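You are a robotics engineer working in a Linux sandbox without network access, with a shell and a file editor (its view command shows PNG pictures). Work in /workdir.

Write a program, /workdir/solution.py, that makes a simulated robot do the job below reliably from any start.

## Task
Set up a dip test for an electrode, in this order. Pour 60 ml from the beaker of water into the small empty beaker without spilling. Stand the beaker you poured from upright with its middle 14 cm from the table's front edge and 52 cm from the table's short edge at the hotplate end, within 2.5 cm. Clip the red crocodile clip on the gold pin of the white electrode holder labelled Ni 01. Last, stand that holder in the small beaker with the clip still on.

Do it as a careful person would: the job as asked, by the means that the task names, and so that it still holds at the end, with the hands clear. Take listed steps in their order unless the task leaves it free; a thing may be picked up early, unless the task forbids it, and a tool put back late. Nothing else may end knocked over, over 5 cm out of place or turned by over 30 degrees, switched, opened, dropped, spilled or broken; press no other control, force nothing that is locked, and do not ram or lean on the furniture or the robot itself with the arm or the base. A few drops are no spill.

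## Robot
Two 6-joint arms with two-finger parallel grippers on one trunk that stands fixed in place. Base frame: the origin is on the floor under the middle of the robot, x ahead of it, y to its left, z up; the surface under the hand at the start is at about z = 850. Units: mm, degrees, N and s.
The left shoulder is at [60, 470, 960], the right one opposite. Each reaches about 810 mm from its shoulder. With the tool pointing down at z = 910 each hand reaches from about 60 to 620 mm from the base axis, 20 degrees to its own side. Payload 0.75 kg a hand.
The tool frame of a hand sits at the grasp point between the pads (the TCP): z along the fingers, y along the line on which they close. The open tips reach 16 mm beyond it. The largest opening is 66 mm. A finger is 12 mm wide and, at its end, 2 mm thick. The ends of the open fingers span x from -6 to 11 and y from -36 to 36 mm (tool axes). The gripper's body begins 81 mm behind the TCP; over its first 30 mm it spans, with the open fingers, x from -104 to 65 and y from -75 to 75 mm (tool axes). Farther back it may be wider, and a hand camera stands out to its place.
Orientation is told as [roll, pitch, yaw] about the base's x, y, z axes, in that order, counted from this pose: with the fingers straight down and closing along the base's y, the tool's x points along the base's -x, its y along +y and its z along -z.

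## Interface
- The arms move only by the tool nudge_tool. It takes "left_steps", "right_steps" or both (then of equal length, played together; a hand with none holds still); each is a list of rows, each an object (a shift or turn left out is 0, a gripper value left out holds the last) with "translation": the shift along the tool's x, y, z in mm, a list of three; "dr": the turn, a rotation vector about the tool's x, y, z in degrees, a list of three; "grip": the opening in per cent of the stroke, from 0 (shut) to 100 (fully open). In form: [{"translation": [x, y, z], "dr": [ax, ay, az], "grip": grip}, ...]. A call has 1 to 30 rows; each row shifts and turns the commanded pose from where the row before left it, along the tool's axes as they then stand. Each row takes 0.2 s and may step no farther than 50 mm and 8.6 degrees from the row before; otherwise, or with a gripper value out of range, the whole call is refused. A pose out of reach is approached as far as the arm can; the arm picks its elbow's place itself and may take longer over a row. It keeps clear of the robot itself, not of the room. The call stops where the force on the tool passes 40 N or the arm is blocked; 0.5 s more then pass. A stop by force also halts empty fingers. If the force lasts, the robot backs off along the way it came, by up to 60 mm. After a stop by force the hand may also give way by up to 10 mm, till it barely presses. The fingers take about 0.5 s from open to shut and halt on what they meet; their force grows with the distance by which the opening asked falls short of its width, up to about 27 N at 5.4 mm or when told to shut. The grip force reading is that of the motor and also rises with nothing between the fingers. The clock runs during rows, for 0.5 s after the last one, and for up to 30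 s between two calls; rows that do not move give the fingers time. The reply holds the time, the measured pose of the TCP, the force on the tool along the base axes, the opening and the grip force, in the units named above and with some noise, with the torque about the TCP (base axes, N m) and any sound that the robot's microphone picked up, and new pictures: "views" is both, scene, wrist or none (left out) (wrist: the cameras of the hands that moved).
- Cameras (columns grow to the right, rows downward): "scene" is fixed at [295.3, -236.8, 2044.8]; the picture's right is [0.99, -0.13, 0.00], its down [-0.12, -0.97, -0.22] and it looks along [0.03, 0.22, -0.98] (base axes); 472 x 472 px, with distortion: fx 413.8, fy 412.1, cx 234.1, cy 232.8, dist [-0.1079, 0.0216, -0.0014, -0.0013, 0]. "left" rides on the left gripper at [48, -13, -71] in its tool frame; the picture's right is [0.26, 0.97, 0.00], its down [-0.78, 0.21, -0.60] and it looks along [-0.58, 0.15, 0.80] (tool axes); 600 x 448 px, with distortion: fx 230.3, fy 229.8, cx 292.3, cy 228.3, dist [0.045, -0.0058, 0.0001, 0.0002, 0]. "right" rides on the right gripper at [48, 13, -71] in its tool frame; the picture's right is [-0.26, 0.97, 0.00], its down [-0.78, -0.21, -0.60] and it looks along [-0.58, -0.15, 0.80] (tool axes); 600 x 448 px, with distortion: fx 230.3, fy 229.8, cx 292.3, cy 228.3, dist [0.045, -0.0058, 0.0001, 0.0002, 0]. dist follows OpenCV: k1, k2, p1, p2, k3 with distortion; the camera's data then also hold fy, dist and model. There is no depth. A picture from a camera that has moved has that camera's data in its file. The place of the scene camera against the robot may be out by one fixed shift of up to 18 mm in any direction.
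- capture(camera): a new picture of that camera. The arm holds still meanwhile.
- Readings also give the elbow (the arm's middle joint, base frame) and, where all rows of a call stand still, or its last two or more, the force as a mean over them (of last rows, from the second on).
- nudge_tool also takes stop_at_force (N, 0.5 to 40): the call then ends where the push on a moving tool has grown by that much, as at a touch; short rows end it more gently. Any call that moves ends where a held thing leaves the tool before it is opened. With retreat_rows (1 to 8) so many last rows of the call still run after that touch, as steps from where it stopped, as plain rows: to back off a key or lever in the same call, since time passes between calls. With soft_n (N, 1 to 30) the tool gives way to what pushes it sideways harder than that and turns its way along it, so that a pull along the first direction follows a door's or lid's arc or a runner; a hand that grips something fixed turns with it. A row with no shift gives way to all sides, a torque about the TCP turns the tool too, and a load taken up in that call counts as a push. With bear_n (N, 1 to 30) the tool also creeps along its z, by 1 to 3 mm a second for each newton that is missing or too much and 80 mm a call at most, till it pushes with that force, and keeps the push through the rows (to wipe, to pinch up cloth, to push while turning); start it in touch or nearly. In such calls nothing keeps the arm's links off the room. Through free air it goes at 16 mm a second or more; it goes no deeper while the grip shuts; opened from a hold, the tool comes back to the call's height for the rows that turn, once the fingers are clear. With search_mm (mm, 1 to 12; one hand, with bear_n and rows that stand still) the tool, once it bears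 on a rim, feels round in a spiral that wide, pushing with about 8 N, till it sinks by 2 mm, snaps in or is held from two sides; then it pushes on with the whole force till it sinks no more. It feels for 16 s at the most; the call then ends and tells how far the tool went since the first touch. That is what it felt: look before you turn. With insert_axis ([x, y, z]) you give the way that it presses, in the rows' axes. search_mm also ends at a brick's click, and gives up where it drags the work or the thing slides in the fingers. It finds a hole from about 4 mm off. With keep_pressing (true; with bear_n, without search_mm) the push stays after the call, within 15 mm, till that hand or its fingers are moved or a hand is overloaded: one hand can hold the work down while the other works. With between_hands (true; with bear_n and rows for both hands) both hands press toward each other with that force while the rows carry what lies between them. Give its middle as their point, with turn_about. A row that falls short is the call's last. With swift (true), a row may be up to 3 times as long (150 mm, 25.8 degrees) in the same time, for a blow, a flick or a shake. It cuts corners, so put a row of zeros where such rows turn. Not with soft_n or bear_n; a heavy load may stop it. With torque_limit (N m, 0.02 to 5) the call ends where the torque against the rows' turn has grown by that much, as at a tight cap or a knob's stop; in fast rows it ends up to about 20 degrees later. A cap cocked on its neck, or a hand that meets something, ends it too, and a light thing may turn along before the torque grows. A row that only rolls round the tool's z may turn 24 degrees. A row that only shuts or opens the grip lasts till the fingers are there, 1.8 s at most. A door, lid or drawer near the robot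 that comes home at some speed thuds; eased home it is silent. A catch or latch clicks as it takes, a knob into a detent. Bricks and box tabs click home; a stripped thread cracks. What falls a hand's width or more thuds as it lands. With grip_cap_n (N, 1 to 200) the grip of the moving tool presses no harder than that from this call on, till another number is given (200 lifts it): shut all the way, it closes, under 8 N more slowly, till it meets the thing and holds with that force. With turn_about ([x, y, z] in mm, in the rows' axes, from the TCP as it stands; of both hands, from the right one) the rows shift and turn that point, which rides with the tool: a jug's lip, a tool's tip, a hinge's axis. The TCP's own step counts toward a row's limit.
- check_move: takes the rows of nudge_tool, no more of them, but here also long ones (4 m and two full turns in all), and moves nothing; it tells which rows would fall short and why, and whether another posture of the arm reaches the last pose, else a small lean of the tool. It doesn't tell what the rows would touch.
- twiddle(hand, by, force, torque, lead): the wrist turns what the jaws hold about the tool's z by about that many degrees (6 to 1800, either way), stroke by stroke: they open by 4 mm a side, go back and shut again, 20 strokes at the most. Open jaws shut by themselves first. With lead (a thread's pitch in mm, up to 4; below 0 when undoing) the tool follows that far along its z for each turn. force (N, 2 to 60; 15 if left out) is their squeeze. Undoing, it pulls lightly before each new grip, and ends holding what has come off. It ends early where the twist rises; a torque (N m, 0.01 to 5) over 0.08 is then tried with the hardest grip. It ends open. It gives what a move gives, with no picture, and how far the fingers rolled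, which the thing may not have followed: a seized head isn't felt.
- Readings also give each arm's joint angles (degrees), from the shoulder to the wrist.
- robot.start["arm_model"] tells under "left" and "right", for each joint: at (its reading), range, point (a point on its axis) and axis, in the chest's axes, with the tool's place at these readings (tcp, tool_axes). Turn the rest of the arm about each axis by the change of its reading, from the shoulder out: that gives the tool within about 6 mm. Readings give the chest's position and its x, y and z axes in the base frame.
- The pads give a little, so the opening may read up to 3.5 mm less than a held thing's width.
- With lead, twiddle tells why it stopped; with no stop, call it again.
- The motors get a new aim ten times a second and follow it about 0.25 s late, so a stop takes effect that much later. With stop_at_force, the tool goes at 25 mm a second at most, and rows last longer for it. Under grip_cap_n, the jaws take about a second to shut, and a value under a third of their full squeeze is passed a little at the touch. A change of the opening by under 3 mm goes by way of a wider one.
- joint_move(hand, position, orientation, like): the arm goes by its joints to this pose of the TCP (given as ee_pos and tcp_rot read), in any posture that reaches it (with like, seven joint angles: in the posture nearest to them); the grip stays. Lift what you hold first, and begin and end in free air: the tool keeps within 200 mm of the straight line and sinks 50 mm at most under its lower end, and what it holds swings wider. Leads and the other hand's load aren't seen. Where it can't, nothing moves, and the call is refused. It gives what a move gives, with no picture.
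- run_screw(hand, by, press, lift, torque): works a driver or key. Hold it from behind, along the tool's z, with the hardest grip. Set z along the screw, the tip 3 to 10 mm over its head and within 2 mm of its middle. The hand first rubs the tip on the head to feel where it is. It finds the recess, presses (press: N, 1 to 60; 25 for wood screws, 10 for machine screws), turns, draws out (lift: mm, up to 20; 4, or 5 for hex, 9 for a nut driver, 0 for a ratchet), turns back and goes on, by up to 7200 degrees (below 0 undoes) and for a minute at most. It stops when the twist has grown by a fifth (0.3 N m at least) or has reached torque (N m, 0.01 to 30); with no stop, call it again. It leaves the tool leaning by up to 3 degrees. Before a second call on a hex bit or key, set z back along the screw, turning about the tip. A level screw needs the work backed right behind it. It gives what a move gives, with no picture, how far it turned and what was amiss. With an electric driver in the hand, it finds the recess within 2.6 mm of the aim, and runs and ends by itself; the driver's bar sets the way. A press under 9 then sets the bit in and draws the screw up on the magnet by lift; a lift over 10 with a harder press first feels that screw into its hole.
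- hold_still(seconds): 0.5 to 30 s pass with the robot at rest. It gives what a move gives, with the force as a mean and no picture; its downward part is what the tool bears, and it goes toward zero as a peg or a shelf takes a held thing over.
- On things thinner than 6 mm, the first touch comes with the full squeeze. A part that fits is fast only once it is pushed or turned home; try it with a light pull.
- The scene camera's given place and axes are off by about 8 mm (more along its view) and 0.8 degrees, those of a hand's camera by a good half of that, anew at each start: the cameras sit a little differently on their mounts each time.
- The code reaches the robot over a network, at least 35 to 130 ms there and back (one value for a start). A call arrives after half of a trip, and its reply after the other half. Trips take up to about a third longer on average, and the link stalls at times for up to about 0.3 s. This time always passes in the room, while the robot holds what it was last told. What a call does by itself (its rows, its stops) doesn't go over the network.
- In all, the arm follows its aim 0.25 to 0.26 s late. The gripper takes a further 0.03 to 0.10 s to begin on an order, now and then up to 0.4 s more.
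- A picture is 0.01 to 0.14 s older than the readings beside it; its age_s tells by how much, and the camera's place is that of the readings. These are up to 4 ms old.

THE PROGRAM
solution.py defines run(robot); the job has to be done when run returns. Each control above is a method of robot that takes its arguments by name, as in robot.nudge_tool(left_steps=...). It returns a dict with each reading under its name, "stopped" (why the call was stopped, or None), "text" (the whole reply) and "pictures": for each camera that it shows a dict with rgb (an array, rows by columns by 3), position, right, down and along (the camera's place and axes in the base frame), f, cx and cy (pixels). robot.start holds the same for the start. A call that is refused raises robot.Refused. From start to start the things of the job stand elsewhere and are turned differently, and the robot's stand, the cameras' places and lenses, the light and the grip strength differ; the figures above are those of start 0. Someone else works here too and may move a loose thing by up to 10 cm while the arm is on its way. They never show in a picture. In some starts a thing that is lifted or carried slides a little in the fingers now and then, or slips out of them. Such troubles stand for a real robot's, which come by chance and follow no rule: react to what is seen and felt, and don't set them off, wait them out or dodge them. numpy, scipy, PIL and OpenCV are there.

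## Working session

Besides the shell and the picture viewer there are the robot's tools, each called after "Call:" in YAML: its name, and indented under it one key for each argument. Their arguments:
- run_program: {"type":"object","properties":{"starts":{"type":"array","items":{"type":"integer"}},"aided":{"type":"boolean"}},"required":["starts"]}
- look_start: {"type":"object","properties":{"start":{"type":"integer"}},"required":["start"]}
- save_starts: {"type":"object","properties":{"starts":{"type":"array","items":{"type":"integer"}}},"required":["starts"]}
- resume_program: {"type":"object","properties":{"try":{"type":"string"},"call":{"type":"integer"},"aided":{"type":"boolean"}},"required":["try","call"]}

Start 0 reads:
t: 0.0
left_ee_pos: [312.7, 167.7, 1126.1]
left_tcp_rot: [0.6, 0.4, 0.0]
left_wrist_force: [0.0, 0.2, -0.3]
left_moment: [0.03, -0.02, 0.03]
left_grip_width: 66.0
left_grasp_force: 0.1
left_joint angles: [50.1, 9.3, 0.0, 65.4, 0.0, 106.1, 50.1]
left_elbow: [128.9, 387.9, 1246.1]
right_ee_pos: [273.4, -97.8, 1126.3]
right_tcp_rot: [-0.6, 0.3, 0.0]
right_wrist_force: [-0.3, 0.3, -0.3]
right_moment: [-0.01, 0.03, 0.01]
right_grip_width: 66.0
right_grasp_force: 0.0
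right_joint angles: [60.2, 17.7, 0.0, 53.2, 0.0, 109.8, 60.1]
right_elbow: [134.1, -342.0, 1227.9]
chest position: [0.0, 0.0, 960.1]
chest axes: [[1.0, -0.0002, 0.0], [0.0002, 1.0, 0.0], [0.0, 0.0, 1.0]]
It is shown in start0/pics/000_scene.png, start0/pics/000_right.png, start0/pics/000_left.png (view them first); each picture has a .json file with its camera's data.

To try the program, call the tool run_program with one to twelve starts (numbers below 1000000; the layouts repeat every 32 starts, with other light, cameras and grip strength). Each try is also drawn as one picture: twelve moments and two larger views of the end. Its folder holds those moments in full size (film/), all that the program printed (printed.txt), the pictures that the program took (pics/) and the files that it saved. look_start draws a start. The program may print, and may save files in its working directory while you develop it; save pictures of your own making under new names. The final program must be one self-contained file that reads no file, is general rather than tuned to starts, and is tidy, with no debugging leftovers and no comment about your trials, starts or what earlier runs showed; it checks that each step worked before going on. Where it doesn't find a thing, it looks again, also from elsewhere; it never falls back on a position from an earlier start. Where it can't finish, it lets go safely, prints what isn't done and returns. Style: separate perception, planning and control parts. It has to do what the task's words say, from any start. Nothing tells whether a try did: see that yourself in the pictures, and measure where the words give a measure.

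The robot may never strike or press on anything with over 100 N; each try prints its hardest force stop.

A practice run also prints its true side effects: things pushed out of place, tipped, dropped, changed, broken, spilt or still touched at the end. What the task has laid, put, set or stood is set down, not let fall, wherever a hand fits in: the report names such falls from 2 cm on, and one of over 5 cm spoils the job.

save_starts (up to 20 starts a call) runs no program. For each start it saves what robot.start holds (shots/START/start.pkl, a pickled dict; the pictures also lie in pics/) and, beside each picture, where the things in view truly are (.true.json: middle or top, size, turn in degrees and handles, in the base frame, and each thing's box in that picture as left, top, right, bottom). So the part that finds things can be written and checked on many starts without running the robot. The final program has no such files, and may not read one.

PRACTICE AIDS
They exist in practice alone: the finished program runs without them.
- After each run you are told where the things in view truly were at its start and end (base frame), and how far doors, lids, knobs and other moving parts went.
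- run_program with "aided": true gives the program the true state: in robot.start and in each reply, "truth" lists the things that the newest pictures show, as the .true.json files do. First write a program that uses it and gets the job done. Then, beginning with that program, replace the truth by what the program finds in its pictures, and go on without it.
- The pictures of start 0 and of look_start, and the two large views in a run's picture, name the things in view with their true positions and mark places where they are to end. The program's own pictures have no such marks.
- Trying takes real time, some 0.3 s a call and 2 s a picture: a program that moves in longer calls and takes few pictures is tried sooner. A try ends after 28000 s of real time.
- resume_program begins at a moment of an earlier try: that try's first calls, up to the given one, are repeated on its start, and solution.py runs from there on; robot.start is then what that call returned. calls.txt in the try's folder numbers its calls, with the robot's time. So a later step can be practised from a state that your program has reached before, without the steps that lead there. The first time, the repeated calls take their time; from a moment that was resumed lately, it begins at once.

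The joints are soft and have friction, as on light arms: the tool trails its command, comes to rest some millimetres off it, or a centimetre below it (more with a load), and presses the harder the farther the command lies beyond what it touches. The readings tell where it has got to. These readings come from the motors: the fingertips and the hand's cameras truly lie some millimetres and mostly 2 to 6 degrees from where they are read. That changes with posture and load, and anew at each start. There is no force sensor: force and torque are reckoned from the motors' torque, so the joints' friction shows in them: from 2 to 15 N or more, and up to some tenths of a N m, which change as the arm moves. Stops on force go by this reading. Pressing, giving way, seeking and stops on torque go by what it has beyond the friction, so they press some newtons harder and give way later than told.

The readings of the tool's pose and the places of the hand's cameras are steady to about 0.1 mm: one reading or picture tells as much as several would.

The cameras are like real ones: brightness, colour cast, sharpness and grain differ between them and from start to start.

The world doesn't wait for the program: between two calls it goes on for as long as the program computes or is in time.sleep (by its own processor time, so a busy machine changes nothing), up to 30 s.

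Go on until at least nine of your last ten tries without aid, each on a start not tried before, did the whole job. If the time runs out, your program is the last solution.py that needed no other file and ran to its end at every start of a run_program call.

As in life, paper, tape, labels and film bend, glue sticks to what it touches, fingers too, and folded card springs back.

```bash
cd /workdir; ls -laR . | head -50; cat start0/pics/*.json; nproc; free -g; python3 -c "import cv2, scipy, numpy, PIL; print(cv2.__version__, scipy.__version__, numpy.__version__, PIL.__version__)"; python3 --version; pip list 2>/dev/null
```

```text
.:
total 16
drwxr-xr-x  4 agent agent 4096 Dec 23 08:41 .
drwxr-xr-x 22 root  root  4096 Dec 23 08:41 ..
drwxr-xr-x  2 agent agent 4096 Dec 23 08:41 pics
drwxr-xr-x  3 agent agent 4096 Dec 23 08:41 start0

./pics:
total 8
drwxr-xr-x 2 agent agent 4096 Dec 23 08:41 .
drwxr-xr-x 4 agent agent 4096 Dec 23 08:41 ..

./start0:
total 12
drwxr-xr-x 3 agent agent 4096 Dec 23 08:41 .
drwxr-xr-x 4 agent agent 4096 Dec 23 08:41 ..
drwxr-xr-x 2 agent agent 4096 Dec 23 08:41 pics

./start0/pics:
total 1064
drwxr-xr-x 2 agent agent   4096 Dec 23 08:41 .
drwxr-xr-x 3 agent agent   4096 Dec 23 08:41 ..
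-rw-r--r-- 1 agent agent    273 Jan  1  1970 000_left.json
-rw-r--r-- 1 agent agent 383470 Jan  1  1970 000_left.png
-rw-r--r-- 1 agent agent    275 Jan  1  1970 000_right.json
-rw-r--r-- 1 agent agent 342018 Jan  1  1970 000_right.png
-rw-r--r-- 1 agent agent    274 Jan  1  1970 000_scene.json
-rw-r--r-- 1 agent agent 339929 Jan  1  1970 000_scene.png
{"position": [265.0, 153.6, 1197.0], "right": [-0.2546, 0.9669, 0.0117], "down": [0.7794, 0.1981, 0.5943], "along": [0.5723, 0.1604, -0.8042], "f": 230.3, "cx": 292.3, "cy": 228.3, "fy": 229.8, "dist": [0.045, -0.0058, 0.0001, 0.0002, 0], "model": "radial", "age_s": 0.042}{"position": [226.1, -84.7, 1197.2], "right": [0.2571, 0.9664, -0.0102], "down": [0.7778, -0.2005, 0.5957], "along": [0.5736, -0.1611, -0.8031], "f": 230.3, "cx": 292.3, "cy": 228.3, "fy": 229.8, "dist": [0.045, -0.0058, 0.0001, 0.0002, 0], "model": "radial", "age_s": 0.033}{"position": [295.3, -236.8, 2044.8], "right": [0.9919, -0.1272, 0.0], "down": [-0.1241, -0.968, -0.218], "along": [0.0277, 0.2163, -0.9759], "f": 413.8, "cx": 234.1, "cy": 232.8, "fy": 412.1, "dist": [-0.1079, 0.0216, -0.0014, -0.0013, 0], "model": "radial", "age_s": 0.04}2
               total        used        free      shared  buff/cache   available
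Mem:               3           0           3           0           0           3
Swap:              0           0           0
4.12.0 1.16.1 2.3.5 12.3.0
Python 3.13.15
```

View /workdir/start0/pics/000_scene.png

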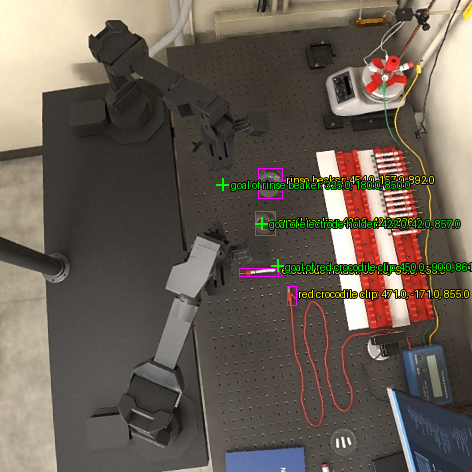

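View /workdir/start0/pics/000_right.png

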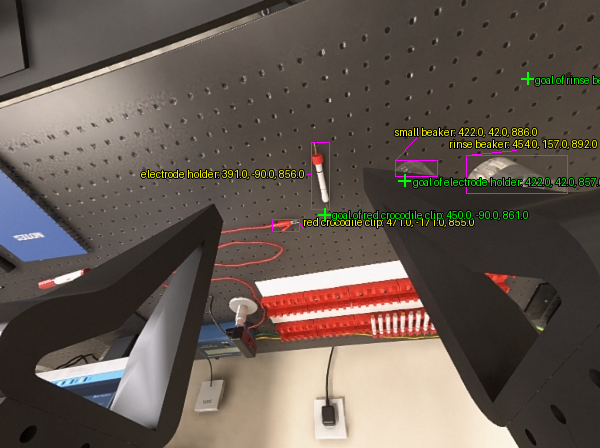

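View /workdir/start0/pics/000_left.png

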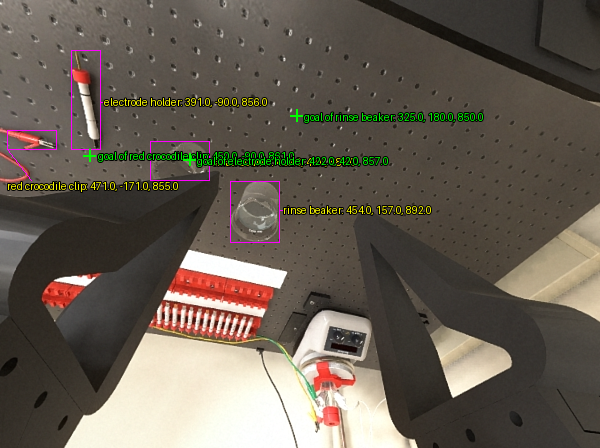

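Call:
save_starts:
  starts: [0,1,2,3,4,5,6,7,8,9,10,11,12,13,14,15,16,17,18,19]

```text
shots/0: start.pkl, pics/000_scene.true.json, pics/000_right.true.json, pics/000_left.true.json
shots/1: start.pkl, pics/000_scene.true.json, pics/000_right.true.json, pics/000_left.true.json
shots/2: start.pkl, pics/000_scene.true.json, pics/000_right.true.json, pics/000_left.true.json
shots/3: start.pkl, pics/000_scene.true.json, pics/000_right.true.json, pics/000_left.true.json
shots/4: start.pkl, pics/000_scene.true.json, pics/000_right.true.json, pics/000_left.true.json
shots/5: start.pkl, pics/000_scene.true.json, pics/000_right.true.json, pics/000_left.true.json
shots/6: start.pkl, pics/000_scene.true.json, pics/000_right.true.json, pics/000_left.true.json
shots/7: start.pkl, pics/000_scene.true.json, pics/000_right.true.json, pics/000_left.true.json
shots/8: start.pkl, pics/000_scene.true.json, pics/000_right.true.json, pics/000_left.true.json
shots/9: start.pkl, pics/000_scene.true.json, pics/000_right.true.json, pics/000_left.true.json
shots/10: start.pkl, pics/000_scene.true.json, pics/000_right.true.json, pics/000_left.true.json
shots/11: start.pkl, pics/000_scene.true.json, pics/000_right.true.json, pics/000_left.true.json
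shots/12: start.pkl, pics/000_scene.true.json, pics/000_right.true.json, pics/000_left.true.json
shots/13: start.pkl, pics/000_scene.true.json, pics/000_right.true.json, pics/000_left.true.json
shots/14: start.pkl, pics/000_scene.true.json, pics/000_right.true.json, pics/000_left.true.json
shots/15: start.pkl, pics/000_scene.true.json, pics/000_right.true.json, pics/000_left.true.json
shots/16: start.pkl, pics/000_scene.true.json, pics/000_right.true.json, pics/000_left.true.json
shots/17: start.pkl, pics/000_scene.true.json, pics/000_right.true.json, pics/000_left.true.json
shots/18: start.pkl, pics/000_scene.true.json, pics/000_right.true.json, pics/000_left.true.json
shots/19: start.pkl, pics/000_scene.true.json, pics/000_right.true.json, pics/000_left.true.json
```

Call:
look_start:
  start: 1

```text
t: 0.0
left_ee_pos: [312.7, 167.3, 1126.2]
left_tcp_rot: [0.5, 0.4, -0.1]
left_wrist_force: [-0.3, 1.3, -0.2]
left_moment: [0.0, 0.0, 0.02]
left_grip_width: 66.0
left_grasp_force: 0.0
left_joint angles: [50.1, 9.3, 0.0, 65.3, 0.0, 106.1, 50.0]
left_elbow: [129.1, 386.9, 1246.1]
right_ee_pos: [272.4, -100.3, 1126.3]
right_tcp_rot: [-0.6, 0.3, 0.0]
right_wrist_force: [0.1, 0.3, -0.2]
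right_moment: [0.03, -0.02, -0.01]
right_grip_width: 66.0
right_grasp_force: 0.1
right_joint angles: [60.1, 17.0, 0.0, 54.2, 0.0, 109.5, 60.0]
right_elbow: [131.8, -344.1, 1229.0]
chest position: [-0.0, 0.1, 959.9]
chest axes: [[1.0, -0.0002, 0.0], [0.0002, 1.0, 0.0], [0.0, 0.0, 1.0]]
pictures: runs/002_start1/pics/000_scene.png, runs/002_start1/pics/000_right.png, runs/002_start1/pics/000_left.png
```

```bash
cd /workdir; ls -R shots/0 runs; cat shots/0/pics/000_scene.true.json; echo; cat shots/0/pics/000_left.true.json; echo; python3 -c "
import pickle
d=pickle.load(open('shots/0/start.pkl','rb'))
for k,v in d.items():
    if k=='pictures':
        for c,p in v.items(): print(c,{a:(b if a!='rgb' else b.shape) for a,b in p.items()})
    else: print(k,v)
"
```

```text
runs:
002_start1

runs/002_start1:
pics

runs/002_start1/pics:
000_left.json
000_left.png
000_right.json
000_right.png
000_scene.json
000_scene.png

shots/0:
pics
start.pkl

shots/0/pics:
000_left.json
000_left.png
000_left.true.json
000_right.json
000_right.png
000_right.true.json
000_scene.json
000_scene.png
000_scene.true.json
{"time_s": 0.0, "things": [{"name": "rinse beaker", "centre": [454.0, 157.0, 892.0], "size": [67.0, 65.0, 84.0], "yaw": -161.0, "tilt": 0, "foot_top_z": [850.0, 934.0], "box": [258, 168, 282, 198]}, {"name": "small beaker", "centre": [422.0, 42.0, 886.0], "size": [56.0, 54.0, 71.0], "yaw": 31.0, "tilt": 0, "foot_top_z": [850.0, 921.0], "box": [255, 211, 275, 235]}, {"name": "optical table front edge", "top": [325.0, 80.0, 850.0], "size": [1120.0, 250.0], "yaw": -90.0}, {"name": "red crocodile clip", "centre": [471.0, -171.0, 855.0], "size": [23.0, 11.0, 52.0], "yaw": 0.0, "tilt": 90, "foot_top_z": [850.0, 861.0], "box": [287, 286, 296, 305]}, {"name": "electrode holder", "centre":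 [391.0, -90.0, 856.0], "size": [15.0, 15.0, 118.0], "yaw": -90.0, "tilt": 88, "foot_top_z": [847.0, 866.0], "box": [239, 268, 278, 276]}]}
{"time_s": 0.0, "things": [{"name": "rinse beaker", "centre": [454.0, 157.0, 892.0], "size": [67.0, 65.0, 84.0], "yaw": -161.0, "tilt": 0, "foot_top_z": [850.0, 934.0], "box": [230, 181, 279, 242]}, {"name": "small beaker", "centre": [422.0, 42.0, 886.0], "size": [56.0, 54.0, 71.0], "yaw": 31.0, "tilt": 0, "foot_top_z": [850.0, 921.0], "box": [150, 141, 209, 180]}, {"name": "optical table front edge", "top": [325.0, 80.0, 850.0], "size": [1120.0, 250.0], "yaw": -90.0}, {"name": "red crocodile clip", "centre": [471.0, -171.0, 855.0], "size": [23.0, 11.0, 52.0], "yaw": 0.0, "tilt": 90, "foot_top_z": [850.0, 861.0], "box": [7, 130, 56, 149]}, {"name": "electrode holder", "centre": [391.0, -90.0, 856.0], "size": [15.0, 15.0, 118.0], "yaw": -90.0, "tilt": 88, "foot_top_z": [847.0, 866.0], "box": [71, 50, 100, 149]}]}
stopped None
text t: 0.0
left_ee_pos: [312.7, 167.7, 1126.1]
left_tcp_rot: [0.6, 0.4, 0.0]
left_wrist_force: [0.0, 0.2, -0.3]
left_moment: [0.03, -0.02, 0.03]
left_grip_width: 66.0
left_grasp_force: 0.1
left_joint angles: [50.1, 9.3, 0.0, 65.4, 0.0, 106.1, 50.1]
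left_elbow: [128.9, 387.9, 1246.1]
right_ee_pos: [273.4, -97.8, 1126.3]
right_tcp_rot: [-0.6, 0.3, 0.0]
right_wrist_force: [-0.3, 0.3, -0.3]
right_moment: [-0.01, 0.03, 0.01]
right_grip_width: 66.0
right_grasp_force: 0.0
right_joint angles: [60.2, 17.7, 0.0, 53.2, 0.0, 109.8, 60.1]
right_elbow: [134.1, -342.0, 1227.9]
chest position: [0.0, 0.0, 960.1]
chest axes: [[1.0, -0.0002, 0.0], [0.0002, 1.0, 0.0], [0.0, 0.0, 1.0]]
t 0.0
left_ee_pos [312.7, 167.7, 1126.1]
left_tcp_rot [0.6, 0.4, 0.0]
left_wrist_force [0.0, 0.2, -0.3]
left_moment [0.03, -0.02, 0.03]
left_grip_width 66.0
left_grasp_force 0.1
left_joint angles [50.1, 9.3, 0.0, 65.4, 0.0, 106.1, 50.1]
left_elbow [128.9, 387.9, 1246.1]
right_ee_pos [273.4, -97.8, 1126.3]
right_tcp_rot [-0.6, 0.3, 0.0]
right_wrist_force [-0.3, 0.3, -0.3]
right_moment [-0.01, 0.03, 0.01]
right_grip_width 66.0
right_grasp_force 0.0
right_joint angles [60.2, 17.7, 0.0, 53.2, 0.0, 109.8, 60.1]
right_elbow [134.1, -342.0, 1227.9]
chest position [0.0, 0.0, 960.1]
chest axes [[1.0, -0.0002, 0.0], [0.0002, 1.0, 0.0], [0.0, 0.0, 1.0]]
scene {'position': array([ 295.3, -236.8, 2044.8]), 'right': array([ 0.9919, -0.1272,  0.    ]), 'down': array([-0.1241, -0.968 , -0.218 ]), 'along': array([ 0.0277,  0.2163, -0.9759]), 'f': 413.8, 'cx': 234.1, 'cy': 232.8, 'fy': 412.1, 'dist': array([-0.1079,  0.0216, -0.0014, -0.0013,  0.    ]), 'model': 'radial', 'age_s': 0.04, 'rgb': (472, 472, 3)}
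right {'position': array([ 226.1,  -84.7, 1197.2]), 'right': array([ 0.2571,  0.9664, -0.0102]), 'down': array([ 0.7778, -0.2005,  0.5957]), 'along': array([ 0.5736, -0.1611, -0.8031]), 'f': 230.3, 'cx': 292.3, 'cy': 228.3, 'fy': 229.8, 'dist': array([ 0.045 , -0.0058,  0.0001,  0.0002,  0.    ]), 'model': 'radial', 'age_s': 0.033, 'rgb': (448, 600, 3)}
left {'position': array([ 265. ,  153.6, 1197. ]), 'right': array([-0.2546,  0.9669,  0.0117]), 'down': array([0.7794, 0.1981, 0.5943]), 'along': array([ 0.5723,  0.1604, -0.8042]), 'f': 230.3, 'cx': 292.3, 'cy': 228.3, 'fy': 229.8, 'dist': array([ 0.045 , -0.0058,  0.0001,  0.0002,  0.    ]), 'model': 'radial', 'age_s': 0.042, 'rgb': (448, 600, 3)}
arm_model {'left': {'at': [50.11, 9.27, 0.0, 65.38, -0.01, 106.08, 50.07], 'range': [[-175.0, 175.0], [-104.0, 70.0], [0.0, 0.0], [2.0, 178.0], [-175.0, 175.0], [-105.0, 126.0], [-175.0, 175.0]], 'point': [[60.0, 470.0, -48.0], [60.0, 470.0, 0.0], [60.0, 470.0, 0.0], [128.7, 387.8, 286.5], [252.4, 239.8, 339.4], [314.2, 165.9, 365.9], [313.4, 166.9, 261.2]], 'axis': [[0.0, 0.0, -1.0], [0.7673, 0.6413, 0.0], [0.0, 0.0, 0.0], [0.7673, 0.6413, 0.0], [-0.6185, 0.7399, -0.2647], [0.7672, 0.6414, 0.0002], [0.008, -0.01, 0.9999]], 'slides': [False, False, False, False, False, False, False], 'tcp': [312.7, 167.8, 166.2], 'tool_axes': [[-1.0, -0.0002, 0.0073], [-0.0001, 1.0, 0.01], [-0.0073, 0.01, -0.9999]]}, 'right': {'at': [60.18, 17.7, 0.0, 53.17, 0.0, 109.79, 60.11], 'range': [[-175.0, 175.0], [-104.0, 70.0], [0.0, 0.0], [2.0, 178.0], [-175.0, 175.0], [-105.0, 126.0], [-175.0, 175.0]], 'point': [[60.0, -470.0, -48.1], [60.0, -470.0, 0.0], [60.0, -470.0, 0.0], [133.6, -341.6, 267.7], [227.5, -177.7, 333.2], [274.5, -95.7, 366.0], [273.9, -96.8, 261.2]], 'axis': [[0.0, 0.0, 1.0], [-0.8676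, 0.4973, 0.0], [0.0, 0.0, 0.0], [-0.8676, 0.4973, 0.0], [0.4698, 0.8197, 0.3276], [-0.8676, 0.4973, 0.0], [-0.0057, -0.0101, -0.9999]], 'slides': [False, False, False, False, False, False, False], 'tcp': [273.5, -97.7, 166.2], 'tool_axes': [[-1.0, -0.0004, 0.005], [-0.0004, 0.9999, -0.0101], [-0.0049, -0.0101, -0.9999]]}}
```

View /workdir/runs/002_start1/pics/000_scene.png

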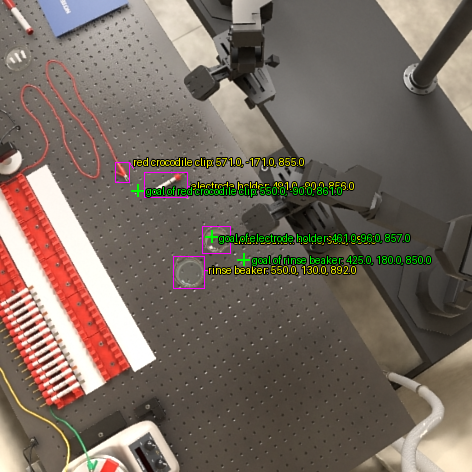

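Call:
save_starts:
  starts: [20,21,22,23,24,25,26,27,28,29,30,31,32,33,34,35,36,37,38,39]

```text
shots/20: start.pkl, pics/000_scene.true.json, pics/000_right.true.json, pics/000_left.true.json
shots/21: start.pkl, pics/000_scene.true.json, pics/000_right.true.json, pics/000_left.true.json
shots/22: start.pkl, pics/000_scene.true.json, pics/000_right.true.json, pics/000_left.true.json
shots/23: start.pkl, pics/000_scene.true.json, pics/000_right.true.json, pics/000_left.true.json
shots/24: start.pkl, pics/000_scene.true.json, pics/000_right.true.json, pics/000_left.true.json
shots/25: start.pkl, pics/000_scene.true.json, pics/000_right.true.json, pics/000_left.true.json
shots/26: start.pkl, pics/000_scene.true.json, pics/000_right.true.json, pics/000_left.true.json
shots/27: start.pkl, pics/000_scene.true.json, pics/000_right.true.json, pics/000_left.true.json
shots/28: start.pkl, pics/000_scene.true.json, pics/000_right.true.json, pics/000_left.true.json
shots/29: start.pkl, pics/000_scene.true.json, pics/000_right.true.json, pics/000_left.true.json
shots/30: start.pkl, pics/000_scene.true.json, pics/000_right.true.json, pics/000_left.true.json
shots/31: start.pkl, pics/000_scene.true.json, pics/000_right.true.json, pics/000_left.true.json
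shots/32: start.pkl, pics/000_scene.true.json, pics/000_right.true.json, pics/000_left.true.json
shots/33: start.pkl, pics/000_scene.true.json, pics/000_right.true.json, pics/000_left.true.json
shots/34: start.pkl, pics/000_scene.true.json, pics/000_right.true.json, pics/000_left.true.json
shots/35: start.pkl, pics/000_scene.true.json, pics/000_right.true.json, pics/000_left.true.json
shots/36: start.pkl, pics/000_scene.true.json, pics/000_right.true.json, pics/000_left.true.json
shots/37: start.pkl, pics/000_scene.true.json, pics/000_right.true.json, pics/000_left.true.json
shots/38: start.pkl, pics/000_scene.true.json, pics/000_right.true.json, pics/000_left.true.json
shots/39: start.pkl, pics/000_scene.true.json, pics/000_right.true.json, pics/000_left.true.json
```

```bash
cd /workdir; mkdir -p dev view; cat > dev/ls.py <<'E'
import pickle,json,glob,numpy as np
for s in range(40):
    try: d=pickle.load(open(f'shots/{s}/start.pkl','rb'))
    except: continue
    T={}
    for c in ['scene','left','right']:
        for t in json.load(open(f'shots/{s}/pics/000_{c}.true.json'))['things']: T[t['name']]=t
    p=d['pictures']['scene']
    print(s,'L',d['left_ee_pos'],'R',d['right_ee_pos'],'cam',p['position'],p['f'],p['rgb'].shape, d['pictures']['left']['f'],d['pictures']['left']['rgb'].shape, 'sh',d['arm_model']['left']['point'][1],d['chest position'])
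    print('    ',' | '.join(f"{k[:8]} {v.get('centre',v.get('top'))} {v['yaw']}" + (f" {v['size']}" if 'beaker' in k else '') for k,v in sorted(T.items())))
E
python3 dev/ls.py
```

```text
0 L [312.7, 167.7, 1126.1] R [273.4, -97.8, 1126.3] cam [ 295.3 -236.8 2044.8] 413.8 (472, 472, 3) 230.3 (448, 600, 3) sh [60.0, 470.0, 0.0] [0.0, 0.0, 960.1]
     electrod [391.0, -90.0, 856.0] -90.0 | optical  [325.0, 80.0, 850.0] -90.0 | red croc [471.0, -171.0, 855.0] 0.0 | rinse be [454.0, 157.0, 892.0] -161.0 [67.0, 65.0, 84.0] | small be [422.0, 42.0, 886.0] 31.0 [56.0, 54.0, 71.0]
1 L [312.7, 167.3, 1126.2] R [272.4, -100.3, 1126.3] cam [ 523.8  277.5 2072.8] 527.6 (472, 472, 3) 230.3 (448, 600, 3) sh [60.0, 470.0, 0.0] [-0.0, 0.1, 959.9]
     electrod [491.0, -90.0, 856.0] -90.0 | optical  [425.0, 80.0, 850.0] -90.0 | red croc [571.0, -171.0, 855.0] 0.0 | rinse be [550.0, 130.0, 892.0] -90.0 [67.0, 65.0, 84.0] | small be [461.0, 96.0, 886.0] 125.0 [56.0, 54.0, 71.0]
2 L [245.4, 664.2, 1120.7] R [264.2, -118.1, 1126.1] cam [ 307.5  271.8 2094.2] 400.1 (472, 472, 3) 230.3 (448, 600, 3) sh [60.0, 470.0, 0.0] [-0.0, -0.0, 960.0]
     electrod [441.0, -90.0, 856.0] -90.0 | optical  [375.0, 80.0, 850.0] -90.0 | red croc [521.0, -171.0, 855.0] 0.0 | rinse be [494.0, 243.0, 892.0] -51.0 [67.0, 65.0, 84.0] | small be [391.0, 64.0, 886.0] -81.0 [56.0, 54.0, 71.0]
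3 L [264.6, 120.3, 1126.7] R [264.3, -120.4, 1155.4] cam [ 504.9  136.7 2077.2] 385.6 (472, 472, 3) 230.3 (448, 600, 3) sh [60.0, 470.0, 0.0] [-0.2, 0.2, 960.1]
     electrod [391.0, -90.0, 856.0] -90.0 | optical  [325.0, 80.0, 850.0] -90.0 | red croc [471.0, -171.0, 855.0] 0.0 | rinse be [444.0, 252.0, 892.0] 39.0 [67.0, 65.0, 84.0] | small be [343.0, 26.0, 886.0] 62.0 [56.0, 54.0, 71.0]
4 L [305.4, 179.9, 1126.7] R [281.0, -72.5, 1125.6] cam [ 688.6   77.8 2038.9] 398.9 (472, 472, 3) 230.3 (448, 600, 3) sh [60.0, 470.0, 0.0] [-0.1, 0.1, 960.2]
     electrod [441.0, -40.0, 856.0] -90.0 | optical  [375.0, 130.0, 850.0] -90.0 | red croc [521.0, -121.0, 855.0] 0.0 | rinse be [481.0, 176.0, 892.0] -124.0 [67.0, 65.0, 84.0] | small be [373.0, 31.0, 886.0] 78.0 [56.0, 54.0, 71.0]
5 L [273.6, 98.2, 1125.7] R [310.5, -169.9, 1127.4] cam [ 540.5  -64.6 2076.1] 471.9 (472, 472, 3) 230.3 (448, 600, 3) sh [60.0, 470.0, 0.0] [0.0, 0.2, 960.1]
     electrod [441.0, -140.0, 856.0] -90.0 | optical  [375.0, 30.0, 850.0] -90.0 | red croc [521.0, -221.0, 855.0] 0.0 | rinse be [502.0, 155.0, 892.0] 13.0 [67.0, 65.0, 84.0] | small be [433.0, -41.0, 886.0] 11.0 [56.0, 54.0, 71.0]
6 L [276.4, 628.7, 1117.8] R [290.2, -203.4, 1159.2] cam [ 446.9  442.3 2041.5] 419.2 (472, 472, 3) 230.3 (448, 600, 3) sh [60.0, 470.0, 0.0] [0.1, -0.1, 960.0]
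     electrod [491.0, -140.0, 856.0] -90.0 | optical  [425.0, 30.0, 850.0] -90.0 | red croc [571.0, -221.0, 855.0] 0.0 | rinse be [548.0, 121.0, 892.0] -134.0 [67.0, 65.0, 84.0] | small be [521.0, -83.0, 886.0] -154.0 [56.0, 54.0, 71.0]
7 L [278.1, 84.2, 1126.4] R [310.9, -170.1, 1126.4] cam [ 346.5  117.8 2094. ] 410.5 (472, 472, 3) 230.3 (448, 600, 3) sh [60.0, 470.0, 0.0] [-0.1, 0.0, 960.0]
     electrod [441.0, -140.0, 856.0] -90.0 | optical  [375.0, 30.0, 850.0] -90.0 | red croc [521.0, -221.0, 855.0] 0.0 | rinse be [499.0, 94.0, 892.0] -92.0 [67.0, 65.0, 84.0] | small be [425.0, -29.0, 886.0] -71.0 [56.0, 54.0, 71.0]
8 L [265.6, 117.0, 1126.9] R [313.5, -165.6, 1126.2] cam [ 485.2   92.6 2082.2] 388.2 (472, 472, 3) 230.3 (448, 600, 3) sh [60.0, 470.0, 0.0] [0.0, -0.1, 959.9]Traceback (most recent call last):
  File "/workdir/dev/ls.py", line 10, in <module>
    print('    ',' | '.join(f"{k[:8]} {v.get('centre',v.get('top'))} {v['yaw']}" + (f" {v['size']}" if 'beaker' in k else '') for k,v in sorted(T.items())))
                 ~~~~~~~~~~^^^^^^^^^^^^^^^^^^^^^^^^^^^^^^^^^^^^^^^^^^^^^^^^^^^^^^^^^^^^^^^^^^^^^^^^^^^^^^^^^^^^^^^^^^^^^^^^^^^^^^^^^^^^^^^^^^^^^^^^^^^^^^^^
  File "/workdir/dev/ls.py", line 10, in <genexpr>
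    print('    ',' | '.join(f"{k[:8]} {v.get('centre',v.get('top'))} {v['yaw']}" + (f" {v['size']}" if 'beaker' in k else '') for k,v in sorted(T.items())))
                                                                      ~^^^^^^^
KeyError: 'yaw'
```

```bash
cd /workdir; cat > dev/ls.py <<'E'
import pickle,json,glob,numpy as np
for s in range(40):
    try: d=pickle.load(open(f'shots/{s}/start.pkl','rb'))
    except: continue
    T={}
    for c in ['scene','left','right']:
        for t in json.load(open(f'shots/{s}/pics/000_{c}.true.json'))['things']: T[t['name']]=t
    p=d['pictures']['scene']
    f=lambda v:' '.join(str(int(x)) for x in v)
    print(s,'L',f(d['left_ee_pos']),'R',f(d['right_ee_pos']),'cam',f(p['position']),int(p['f']),'|',' | '.join(f"{k[:3]} {f(v.get('centre',v.get('top'))[:2])} {v.get('yaw')}"  for k,v in sorted(T.items())))
    if s==8: print(T)
E
python3 dev/ls.py
cat > dev/mont.py <<'E'
import sys,cv2,numpy as np
def mont(files,cols,out,scale=1,labels=None):
    ims=[cv2.imread(f) if isinstance(f,str) else f for f in files]
    ims=[cv2.resize(i,None,fx=scale,fy=scale,interpolation=cv2.INTER_CUBIC if scale>1 else cv2.INTER_AREA) for i in ims]
    h=max(i.shape[0] for i in ims); w=max(i.shape[1] for i in ims)
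    rows=(len(ims)+cols-1)//cols
    M=np.zeros((rows*h,cols*w,3),np.uint8)
    for k,i in enumerate(ims):
        r,c=divmod(k,cols); M[r*h:r*h+i.shape[0],c*w:c*w+i.shape[1]]=i
        if labels: cv2.putText(M,str(labels[k]),(c*w+3,r*h+14),0,0.5,(0,255,255),1)
    cv2.imwrite(out,M)
if __name__=='__main__':
    out=sys.argv[1]; cols=int(sys.argv[2]); sc=float(sys.argv[3]); fs=sys.argv[4:]
    mont(fs,cols,out,sc,[f.split('/')[-1] if 'runs' in f else f for f in fs])
E
python3 dev/mont.py view/a.png 4 1 shots/{2,3,4,5,6,7,8,9,10,11,12,13}/pics/000_scene.png
```

```text
0 L 312 167 1126 R 273 -97 1126 cam 295 -236 2044 413 | ele 391 -90 -90.0 | opt 325 80 -90.0 | red 471 -171 0.0 | rin 454 157 -161.0 | sma 422 42 31.0
1 L 312 167 1126 R 272 -100 1126 cam 523 277 2072 527 | ele 491 -90 -90.0 | opt 425 80 -90.0 | red 571 -171 0.0 | rin 550 130 -90.0 | sma 461 96 125.0
2 L 245 664 1120 R 264 -118 1126 cam 307 271 2094 400 | ele 441 -90 -90.0 | opt 375 80 -90.0 | red 521 -171 0.0 | rin 494 243 -51.0 | sma 391 64 -81.0
3 L 264 120 1126 R 264 -120 1155 cam 504 136 2077 385 | ele 391 -90 -90.0 | opt 325 80 -90.0 | red 471 -171 0.0 | rin 444 252 39.0 | sma 343 26 62.0
4 L 305 179 1126 R 281 -72 1125 cam 688 77 2038 398 | ele 441 -40 -90.0 | opt 375 130 -90.0 | red 521 -121 0.0 | rin 481 176 -124.0 | sma 373 31 78.0
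5 L 273 98 1125 R 310 -169 1127 cam 540 -64 2076 471 | ele 441 -140 -90.0 | opt 375 30 -90.0 | red 521 -221 0.0 | rin 502 155 13.0 | sma 433 -41 11.0
6 L 276 628 1117 R 290 -203 1159 cam 446 442 2041 419 | ele 491 -140 -90.0 | opt 425 30 -90.0 | red 571 -221 0.0 | rin 548 121 -134.0 | sma 521 -83 -154.0
7 L 278 84 1126 R 310 -170 1126 cam 346 117 2094 410 | ele 441 -140 -90.0 | opt 375 30 -90.0 | red 521 -221 0.0 | rin 499 94 -92.0 | sma 425 -29 -71.0
8 L 265 117 1126 R 313 -165 1126 cam 485 92 2082 388 | ele 391 -90 -90.0 | opt 325 80 -90.0 | red 471 -171 0.0 | red 545 -362 None | rin 451 157 -174.0 | sma 421 -21 -152.0
{'rinse beaker': {'name': 'rinse beaker', 'centre': [451.0, 157.0, 892.0], 'size': [67.0, 65.0, 84.0], 'yaw': -174.0, 'tilt': 0, 'foot_top_z': [850.0, 934.0], 'box': [518, 127, 609, 196]}, 'small beaker': {'name': 'small beaker', 'centre': [421.0, -21.0, 886.0], 'size': [56.0, 54.0, 71.0], 'yaw': -152.0, 'tilt': 0, 'foot_top_z': [850.0, 921.0], 'box': [392, 140, 456, 177]}, 'optical table front edge': {'name': 'optical table front edge', 'top': [325.0, 80.0, 850.0], 'size': [1120.0, 250.0], 'yaw': -90.0}, 'red crocodile clip': {'name': 'red crocodile clip', 'centre': [471.0, -171.0, 855.0], 'size': [23.0, 11.0, 52.0], 'yaw': 0.0, 'tilt': 90, 'foot_top_z': [850.0, 861.0], 'box': [299, 196, 330, 211]}, 'electrode holder': {'name': 'electrode holder', 'centre': [391.0, -90.0, 856.0], 'size': [15.0, 15.0, 118.0], 'yaw': -90.0, 'tilt': 88, 'foot_top_z': [847.0, 866.0], 'box': [356, 104, 368, 185]}, 'red lead': {'name': 'red lead', 'centre': [545.0, -362.0, 852.0], 'corners': [[777.0, -364.0, 868.0], [768.0, -324.0, 858.0], [465.0, -196.0, 855.0], [473.0, -527.0, 852.0]], 'top_z': 868.0, 'box': [131, 202, 307, 321]}}
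9 L 264 120 1126 R 279 -77 1125 cam 185 -171 2050 460 | ele 441 -90 -90.0 | opt 375 80 -90.0 | red 521 -171 0.0 | rin 462 191 17.0 | sma 437 84 169.0
10 L 260 127 1150 R 267 -112 1126 cam 565 -110 2072 456 | ele 491 -90 -90.0 | opt 425 80 -90.0 | red 571 -171 0.0 | rin 481 123 96.0 | sma 367 66 -100.0
11 L 281 72 1125 R 303 -183 1127 cam 566 -212 2046 445 | ele 441 -140 -90.0 | opt 375 30 -90.0 | red 521 -221 0.0 | rin 509 95 115.0 | sma 413 14 159.0
12 L 265 117 1126 R 308 -174 1126 cam 618 -20 2062 407 | ele 441 -140 -90.0 | opt 375 30 -90.0 | red 521 -221 0.0 | rin 473 142 91.0 | sma 452 -6 -67.0
13 L 277 87 1126 R 259 -129 1126 cam 596 -218 2024 445 | ele 441 -90 -90.0 | opt 375 80 -90.0 | red 521 -171 0.0 | rin 464 191 83.0 | sma 410 -20 -15.0
14 L 302 184 1126 R 277 -83 1125 cam 498 -84 2065 489 | ele 391 -90 -90.0 | opt 325 80 -90.0 | red 471 -171 0.0 | rin 456 255 83.0 | sma 382 72 169.0
15 L 274 95 1125 R 273 -97 1126 cam 595 292 2035 440 | ele 441 -140 -90.0 | opt 375 30 -90.0 | red 521 -221 0.0 | rin 454 220 118.0 | sma 360 30 173.0
16 L 266 115 1125 R 264 -119 1125 cam 684 48 2058 397 | ele 491 -90 -90.0 | opt 425 80 -90.0 | red 571 -171 0.0 | rin 496 213 70.0 | sma 477 10 -148.0
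17 L 280 77 1125 R 299 -190 1126 cam 389 -241 2058 387 | ele 441 -140 -90.0 | opt 375 30 -90.0 | red 521 -221 0.0 | rin 503 144 95.0 | sma 443 -34 17.0
18 L 264 119 1126 R 278 -80 1125 cam 476 33 2090 440 | ele 441 -90 -90.0 | opt 375 80 -90.0 | red 521 -171 0.0 | rin 505 166 15.0 | sma 390 74 -51.0
19 L 312 167 1126 R 257 -133 1126 cam 432 -112 2085 380 | ele 491 -90 -90.0 | opt 425 80 -90.0 | red 571 -171 0.0 | rin 493 148 -3.0 | sma 421 18 178.0
20 L 257 651 1119 R 264 -119 1126 cam 623 213 2072 347 | ele 491 -90 -90.0 | opt 425 80 -90.0 | red 571 -171 0.0 | rin 539 224 -148.0 | sma 516 -26 172.0
21 L 265 117 1126 R 260 -128 1126 cam 446 109 2095 389 | ele 441 -90 -90.0 | opt 375 80 -90.0 | red 521 -171 0.0 | rin 478 225 -107.0 | sma 393 36 75.0
22 L 272 101 1126 R 265 -114 1126 cam 793 245 2008 384 | ele 491 -90 -90.0 | opt 425 80 -90.0 | red 571 -171 0.0 | rin 555 143 -106.0 | sma 475 20 80.0
23 L 283 64 1125 R 258 -133 1126 cam 463 -23 2098 467 | ele 441 -140 -90.0 | opt 375 30 -90.0 | red 521 -221 0.0 | rin 428 68 173.0 | sma 324 -25 141.0
24 L 309 173 1161 R 269 -107 1126 cam 342 -177 2070 393 | ele 441 -90 -90.0 | opt 375 80 -90.0 | red 521 -171 0.0 | rin 490 202 154.0 | sma 382 81 -167.0
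25 L 313 166 1126 R 275 -90 1125 cam 739 -99 2011 445 | ele 441 -90 -90.0 | opt 375 80 -90.0 | red 521 -171 0.0 | rin 492 214 -165.0 | sma 473 23 -132.0
26 L 293 199 1127 R 276 -87 1125 cam 678 -24 2030 444 | ele 441 -40 -90.0 | opt 375 130 -90.0 | red 521 -121 0.0 | rin 434 195 -148.0 | sma 322 131 -59.0
27 L 278 84 1125 R 258 -131 1126 cam 650 182 2042 391 | ele 441 -140 -90.0 | opt 375 30 -90.0 | red 521 -221 0.0 | rin 447 200 62.0 | sma 409 35 -84.0
28 L 305 180 1126 R 284 -59 1125 cam 576 491 2007 498 | ele 441 -40 -90.0 | opt 375 130 -90.0 | red 521 -121 0.0 | rin 506 271 -135.0 | sma 463 82 -40.0
29 L 268 110 1126 R 279 -76 1125 cam 295 335 2059 391 | ele 441 -90 -90.0 | opt 375 80 -90.0 | red 521 -171 0.0 | rin 494 177 -49.0 | sma 449 68 153.0
30 L 267 113 1126 R 260 -129 1148 cam 670 27 2044 400 | ele 441 -90 -90.0 | opt 375 80 -90.0 | red 521 -171 0.0 | rin 420 230 -105.0 | sma 358 25 -140.0
31 L 304 180 1127 R 280 -72 1125 cam 418 305 2075 516 | ele 391 -40 -90.0 | opt 325 130 -90.0 | red 471 -121 0.0 | red 545 -312 None | rin 402 236 33.0 | sma 386 24 -68.0
32 L 272 101 1125 R 277 -85 1126 cam 298 -210 2053 412 | ele 391 -90 -90.0 | opt 325 80 -90.0 | red 471 -171 0.0 | rin 454 157 -161.0 | sma 422 42 31.0
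33 L 248 660 1117 R 269 -107 1151 cam 621 21 2083 423 | ele 491 -90 -90.0 | opt 425 80 -90.0 | red 571 -171 0.0 | rin 550 130 -90.0 | sma 461 96 125.0
34 L 260 127 1126 R 263 -120 1126 cam 649 79 2054 387 | ele 441 -90 -90.0 | opt 375 80 -90.0 | red 521 -171 0.0 | rin 494 243 -51.0 | sma 391 64 -81.0
35 L 259 130 1127 R 267 -113 1126 cam 575 -143 2036 508 | ele 391 -90 -90.0 | opt 325 80 -90.0 | red 471 -171 0.0 | rin 444 252 39.0 | sma 343 26 62.0
36 L 296 193 1127 R 281 -73 1125 cam 730 245 2017 382 | ele 441 -40 -90.0 | opt 375 130 -90.0 | red 521 -121 0.0 | rin 481 176 -124.0 | sma 373 31 78.0
37 L 274 95 1125 R 304 -181 1127 cam 581 266 2044 436 | ele 441 -140 -90.0 | opt 375 30 -90.0 | red 521 -221 0.0 | rin 502 155 13.0 | sma 433 -41 11.0
38 L 276 628 1117 R 295 -195 1126 cam 643 4 2089 396 | ele 491 -140 -90.0 | opt 425 30 -90.0 | red 571 -221 0.0 | rin 548 121 -134.0 | sma 521 -83 -154.0
39 L 281 72 1125 R 297 -192 1126 cam 232 132 2085 510 | ele 441 -140 -90.0 | opt 375 30 -90.0 | red 521 -221 0.0 | rin 499 94 -92.0 | sma 425 -29 -71.0
```

View /workdir/view/a.png

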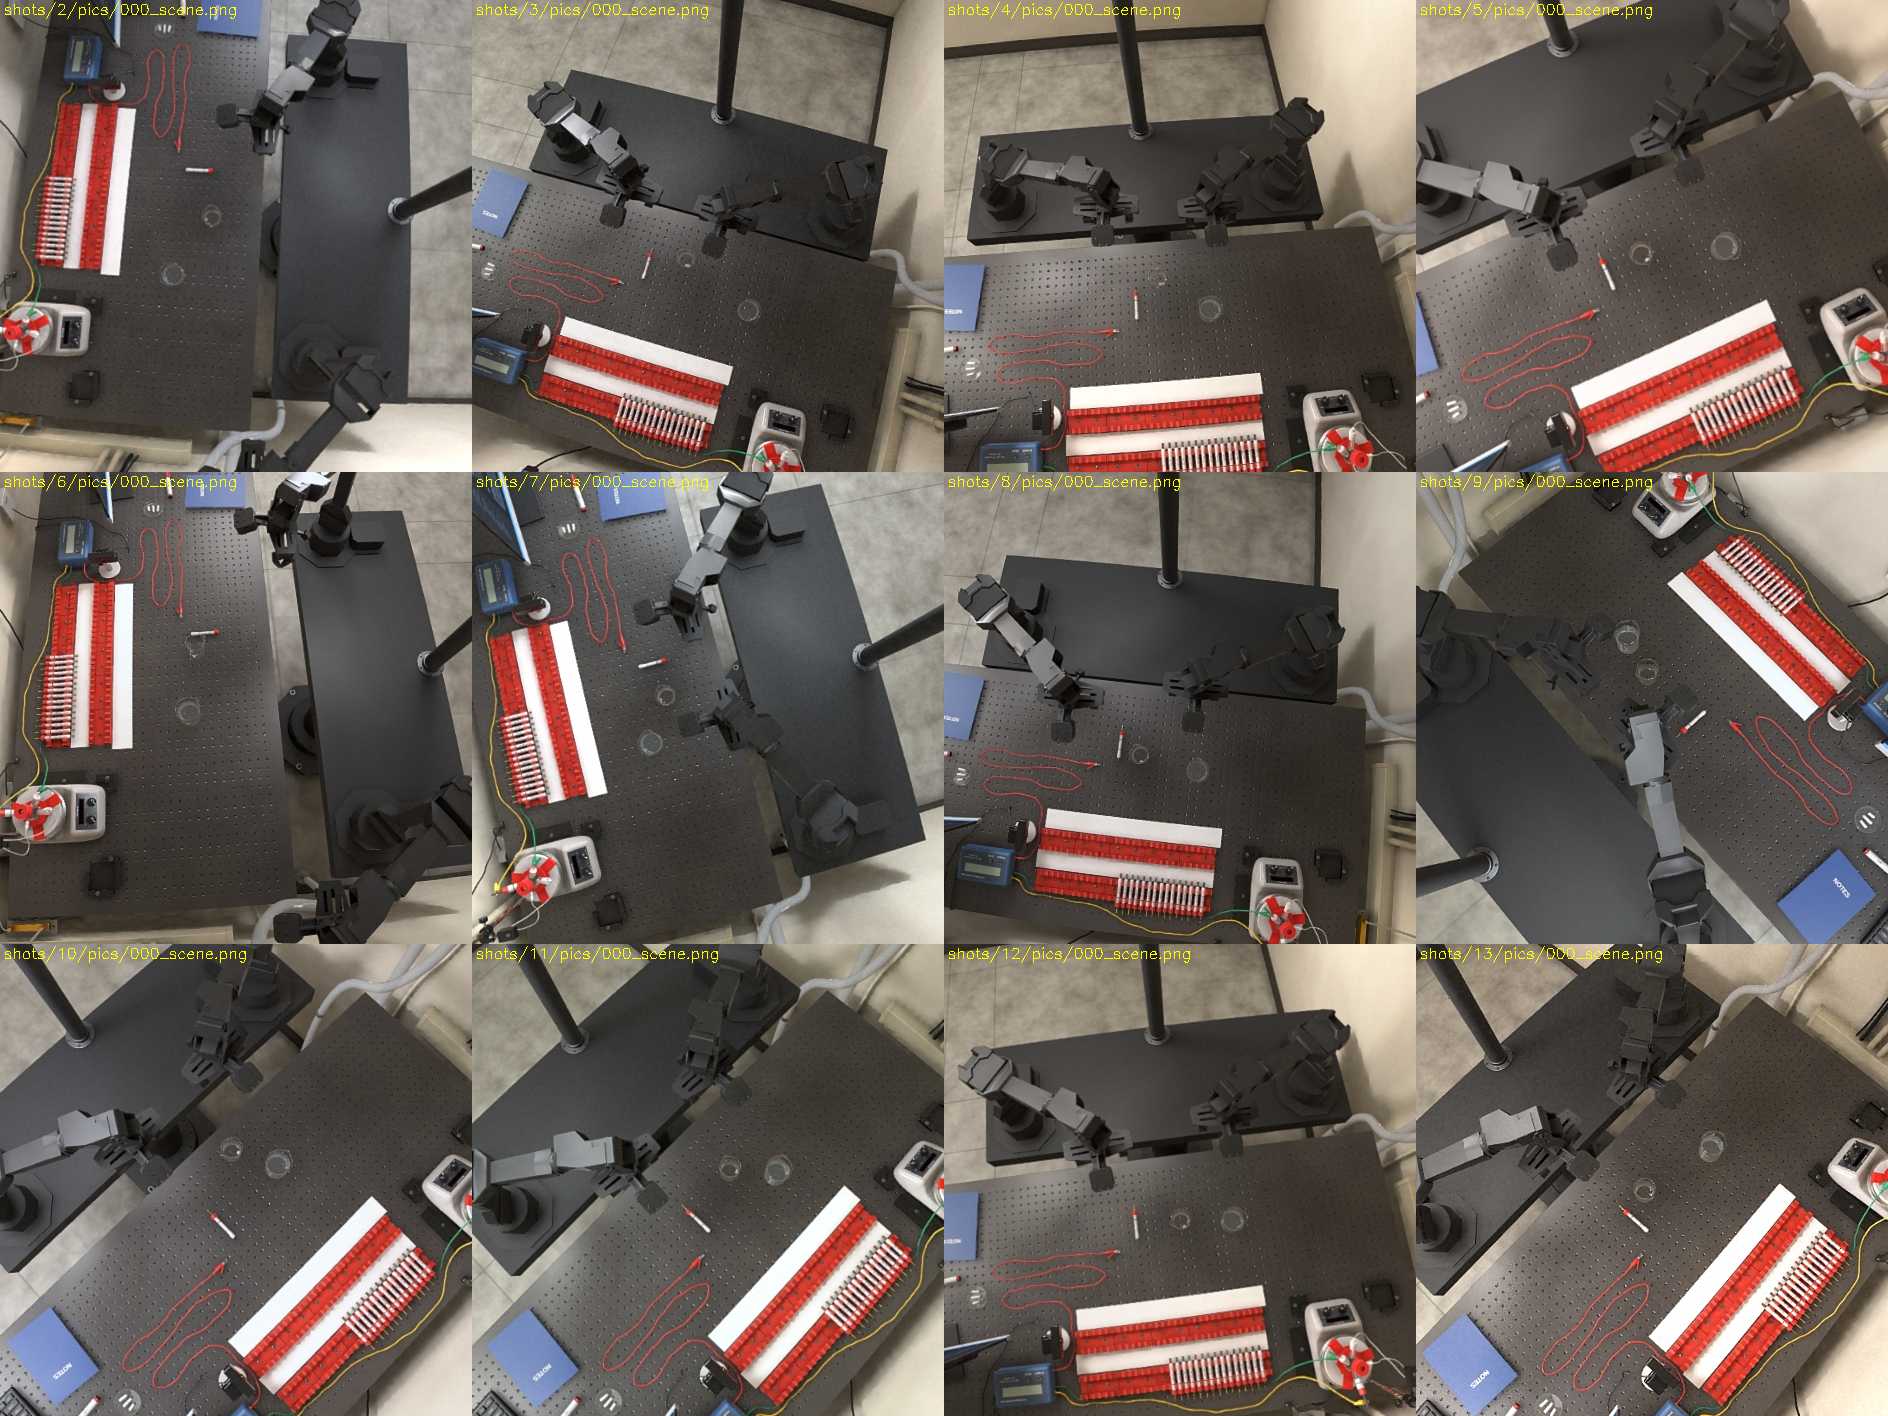

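```bash
cd /workdir; python3 dev/mont.py view/a.png 2 1.5 shots/{8,12}/pics/000_{left,right}.png; python3 dev/mont.py view/b.png 1 3 shots/8/pics/000_scene.png
```

```text
(no output)
```

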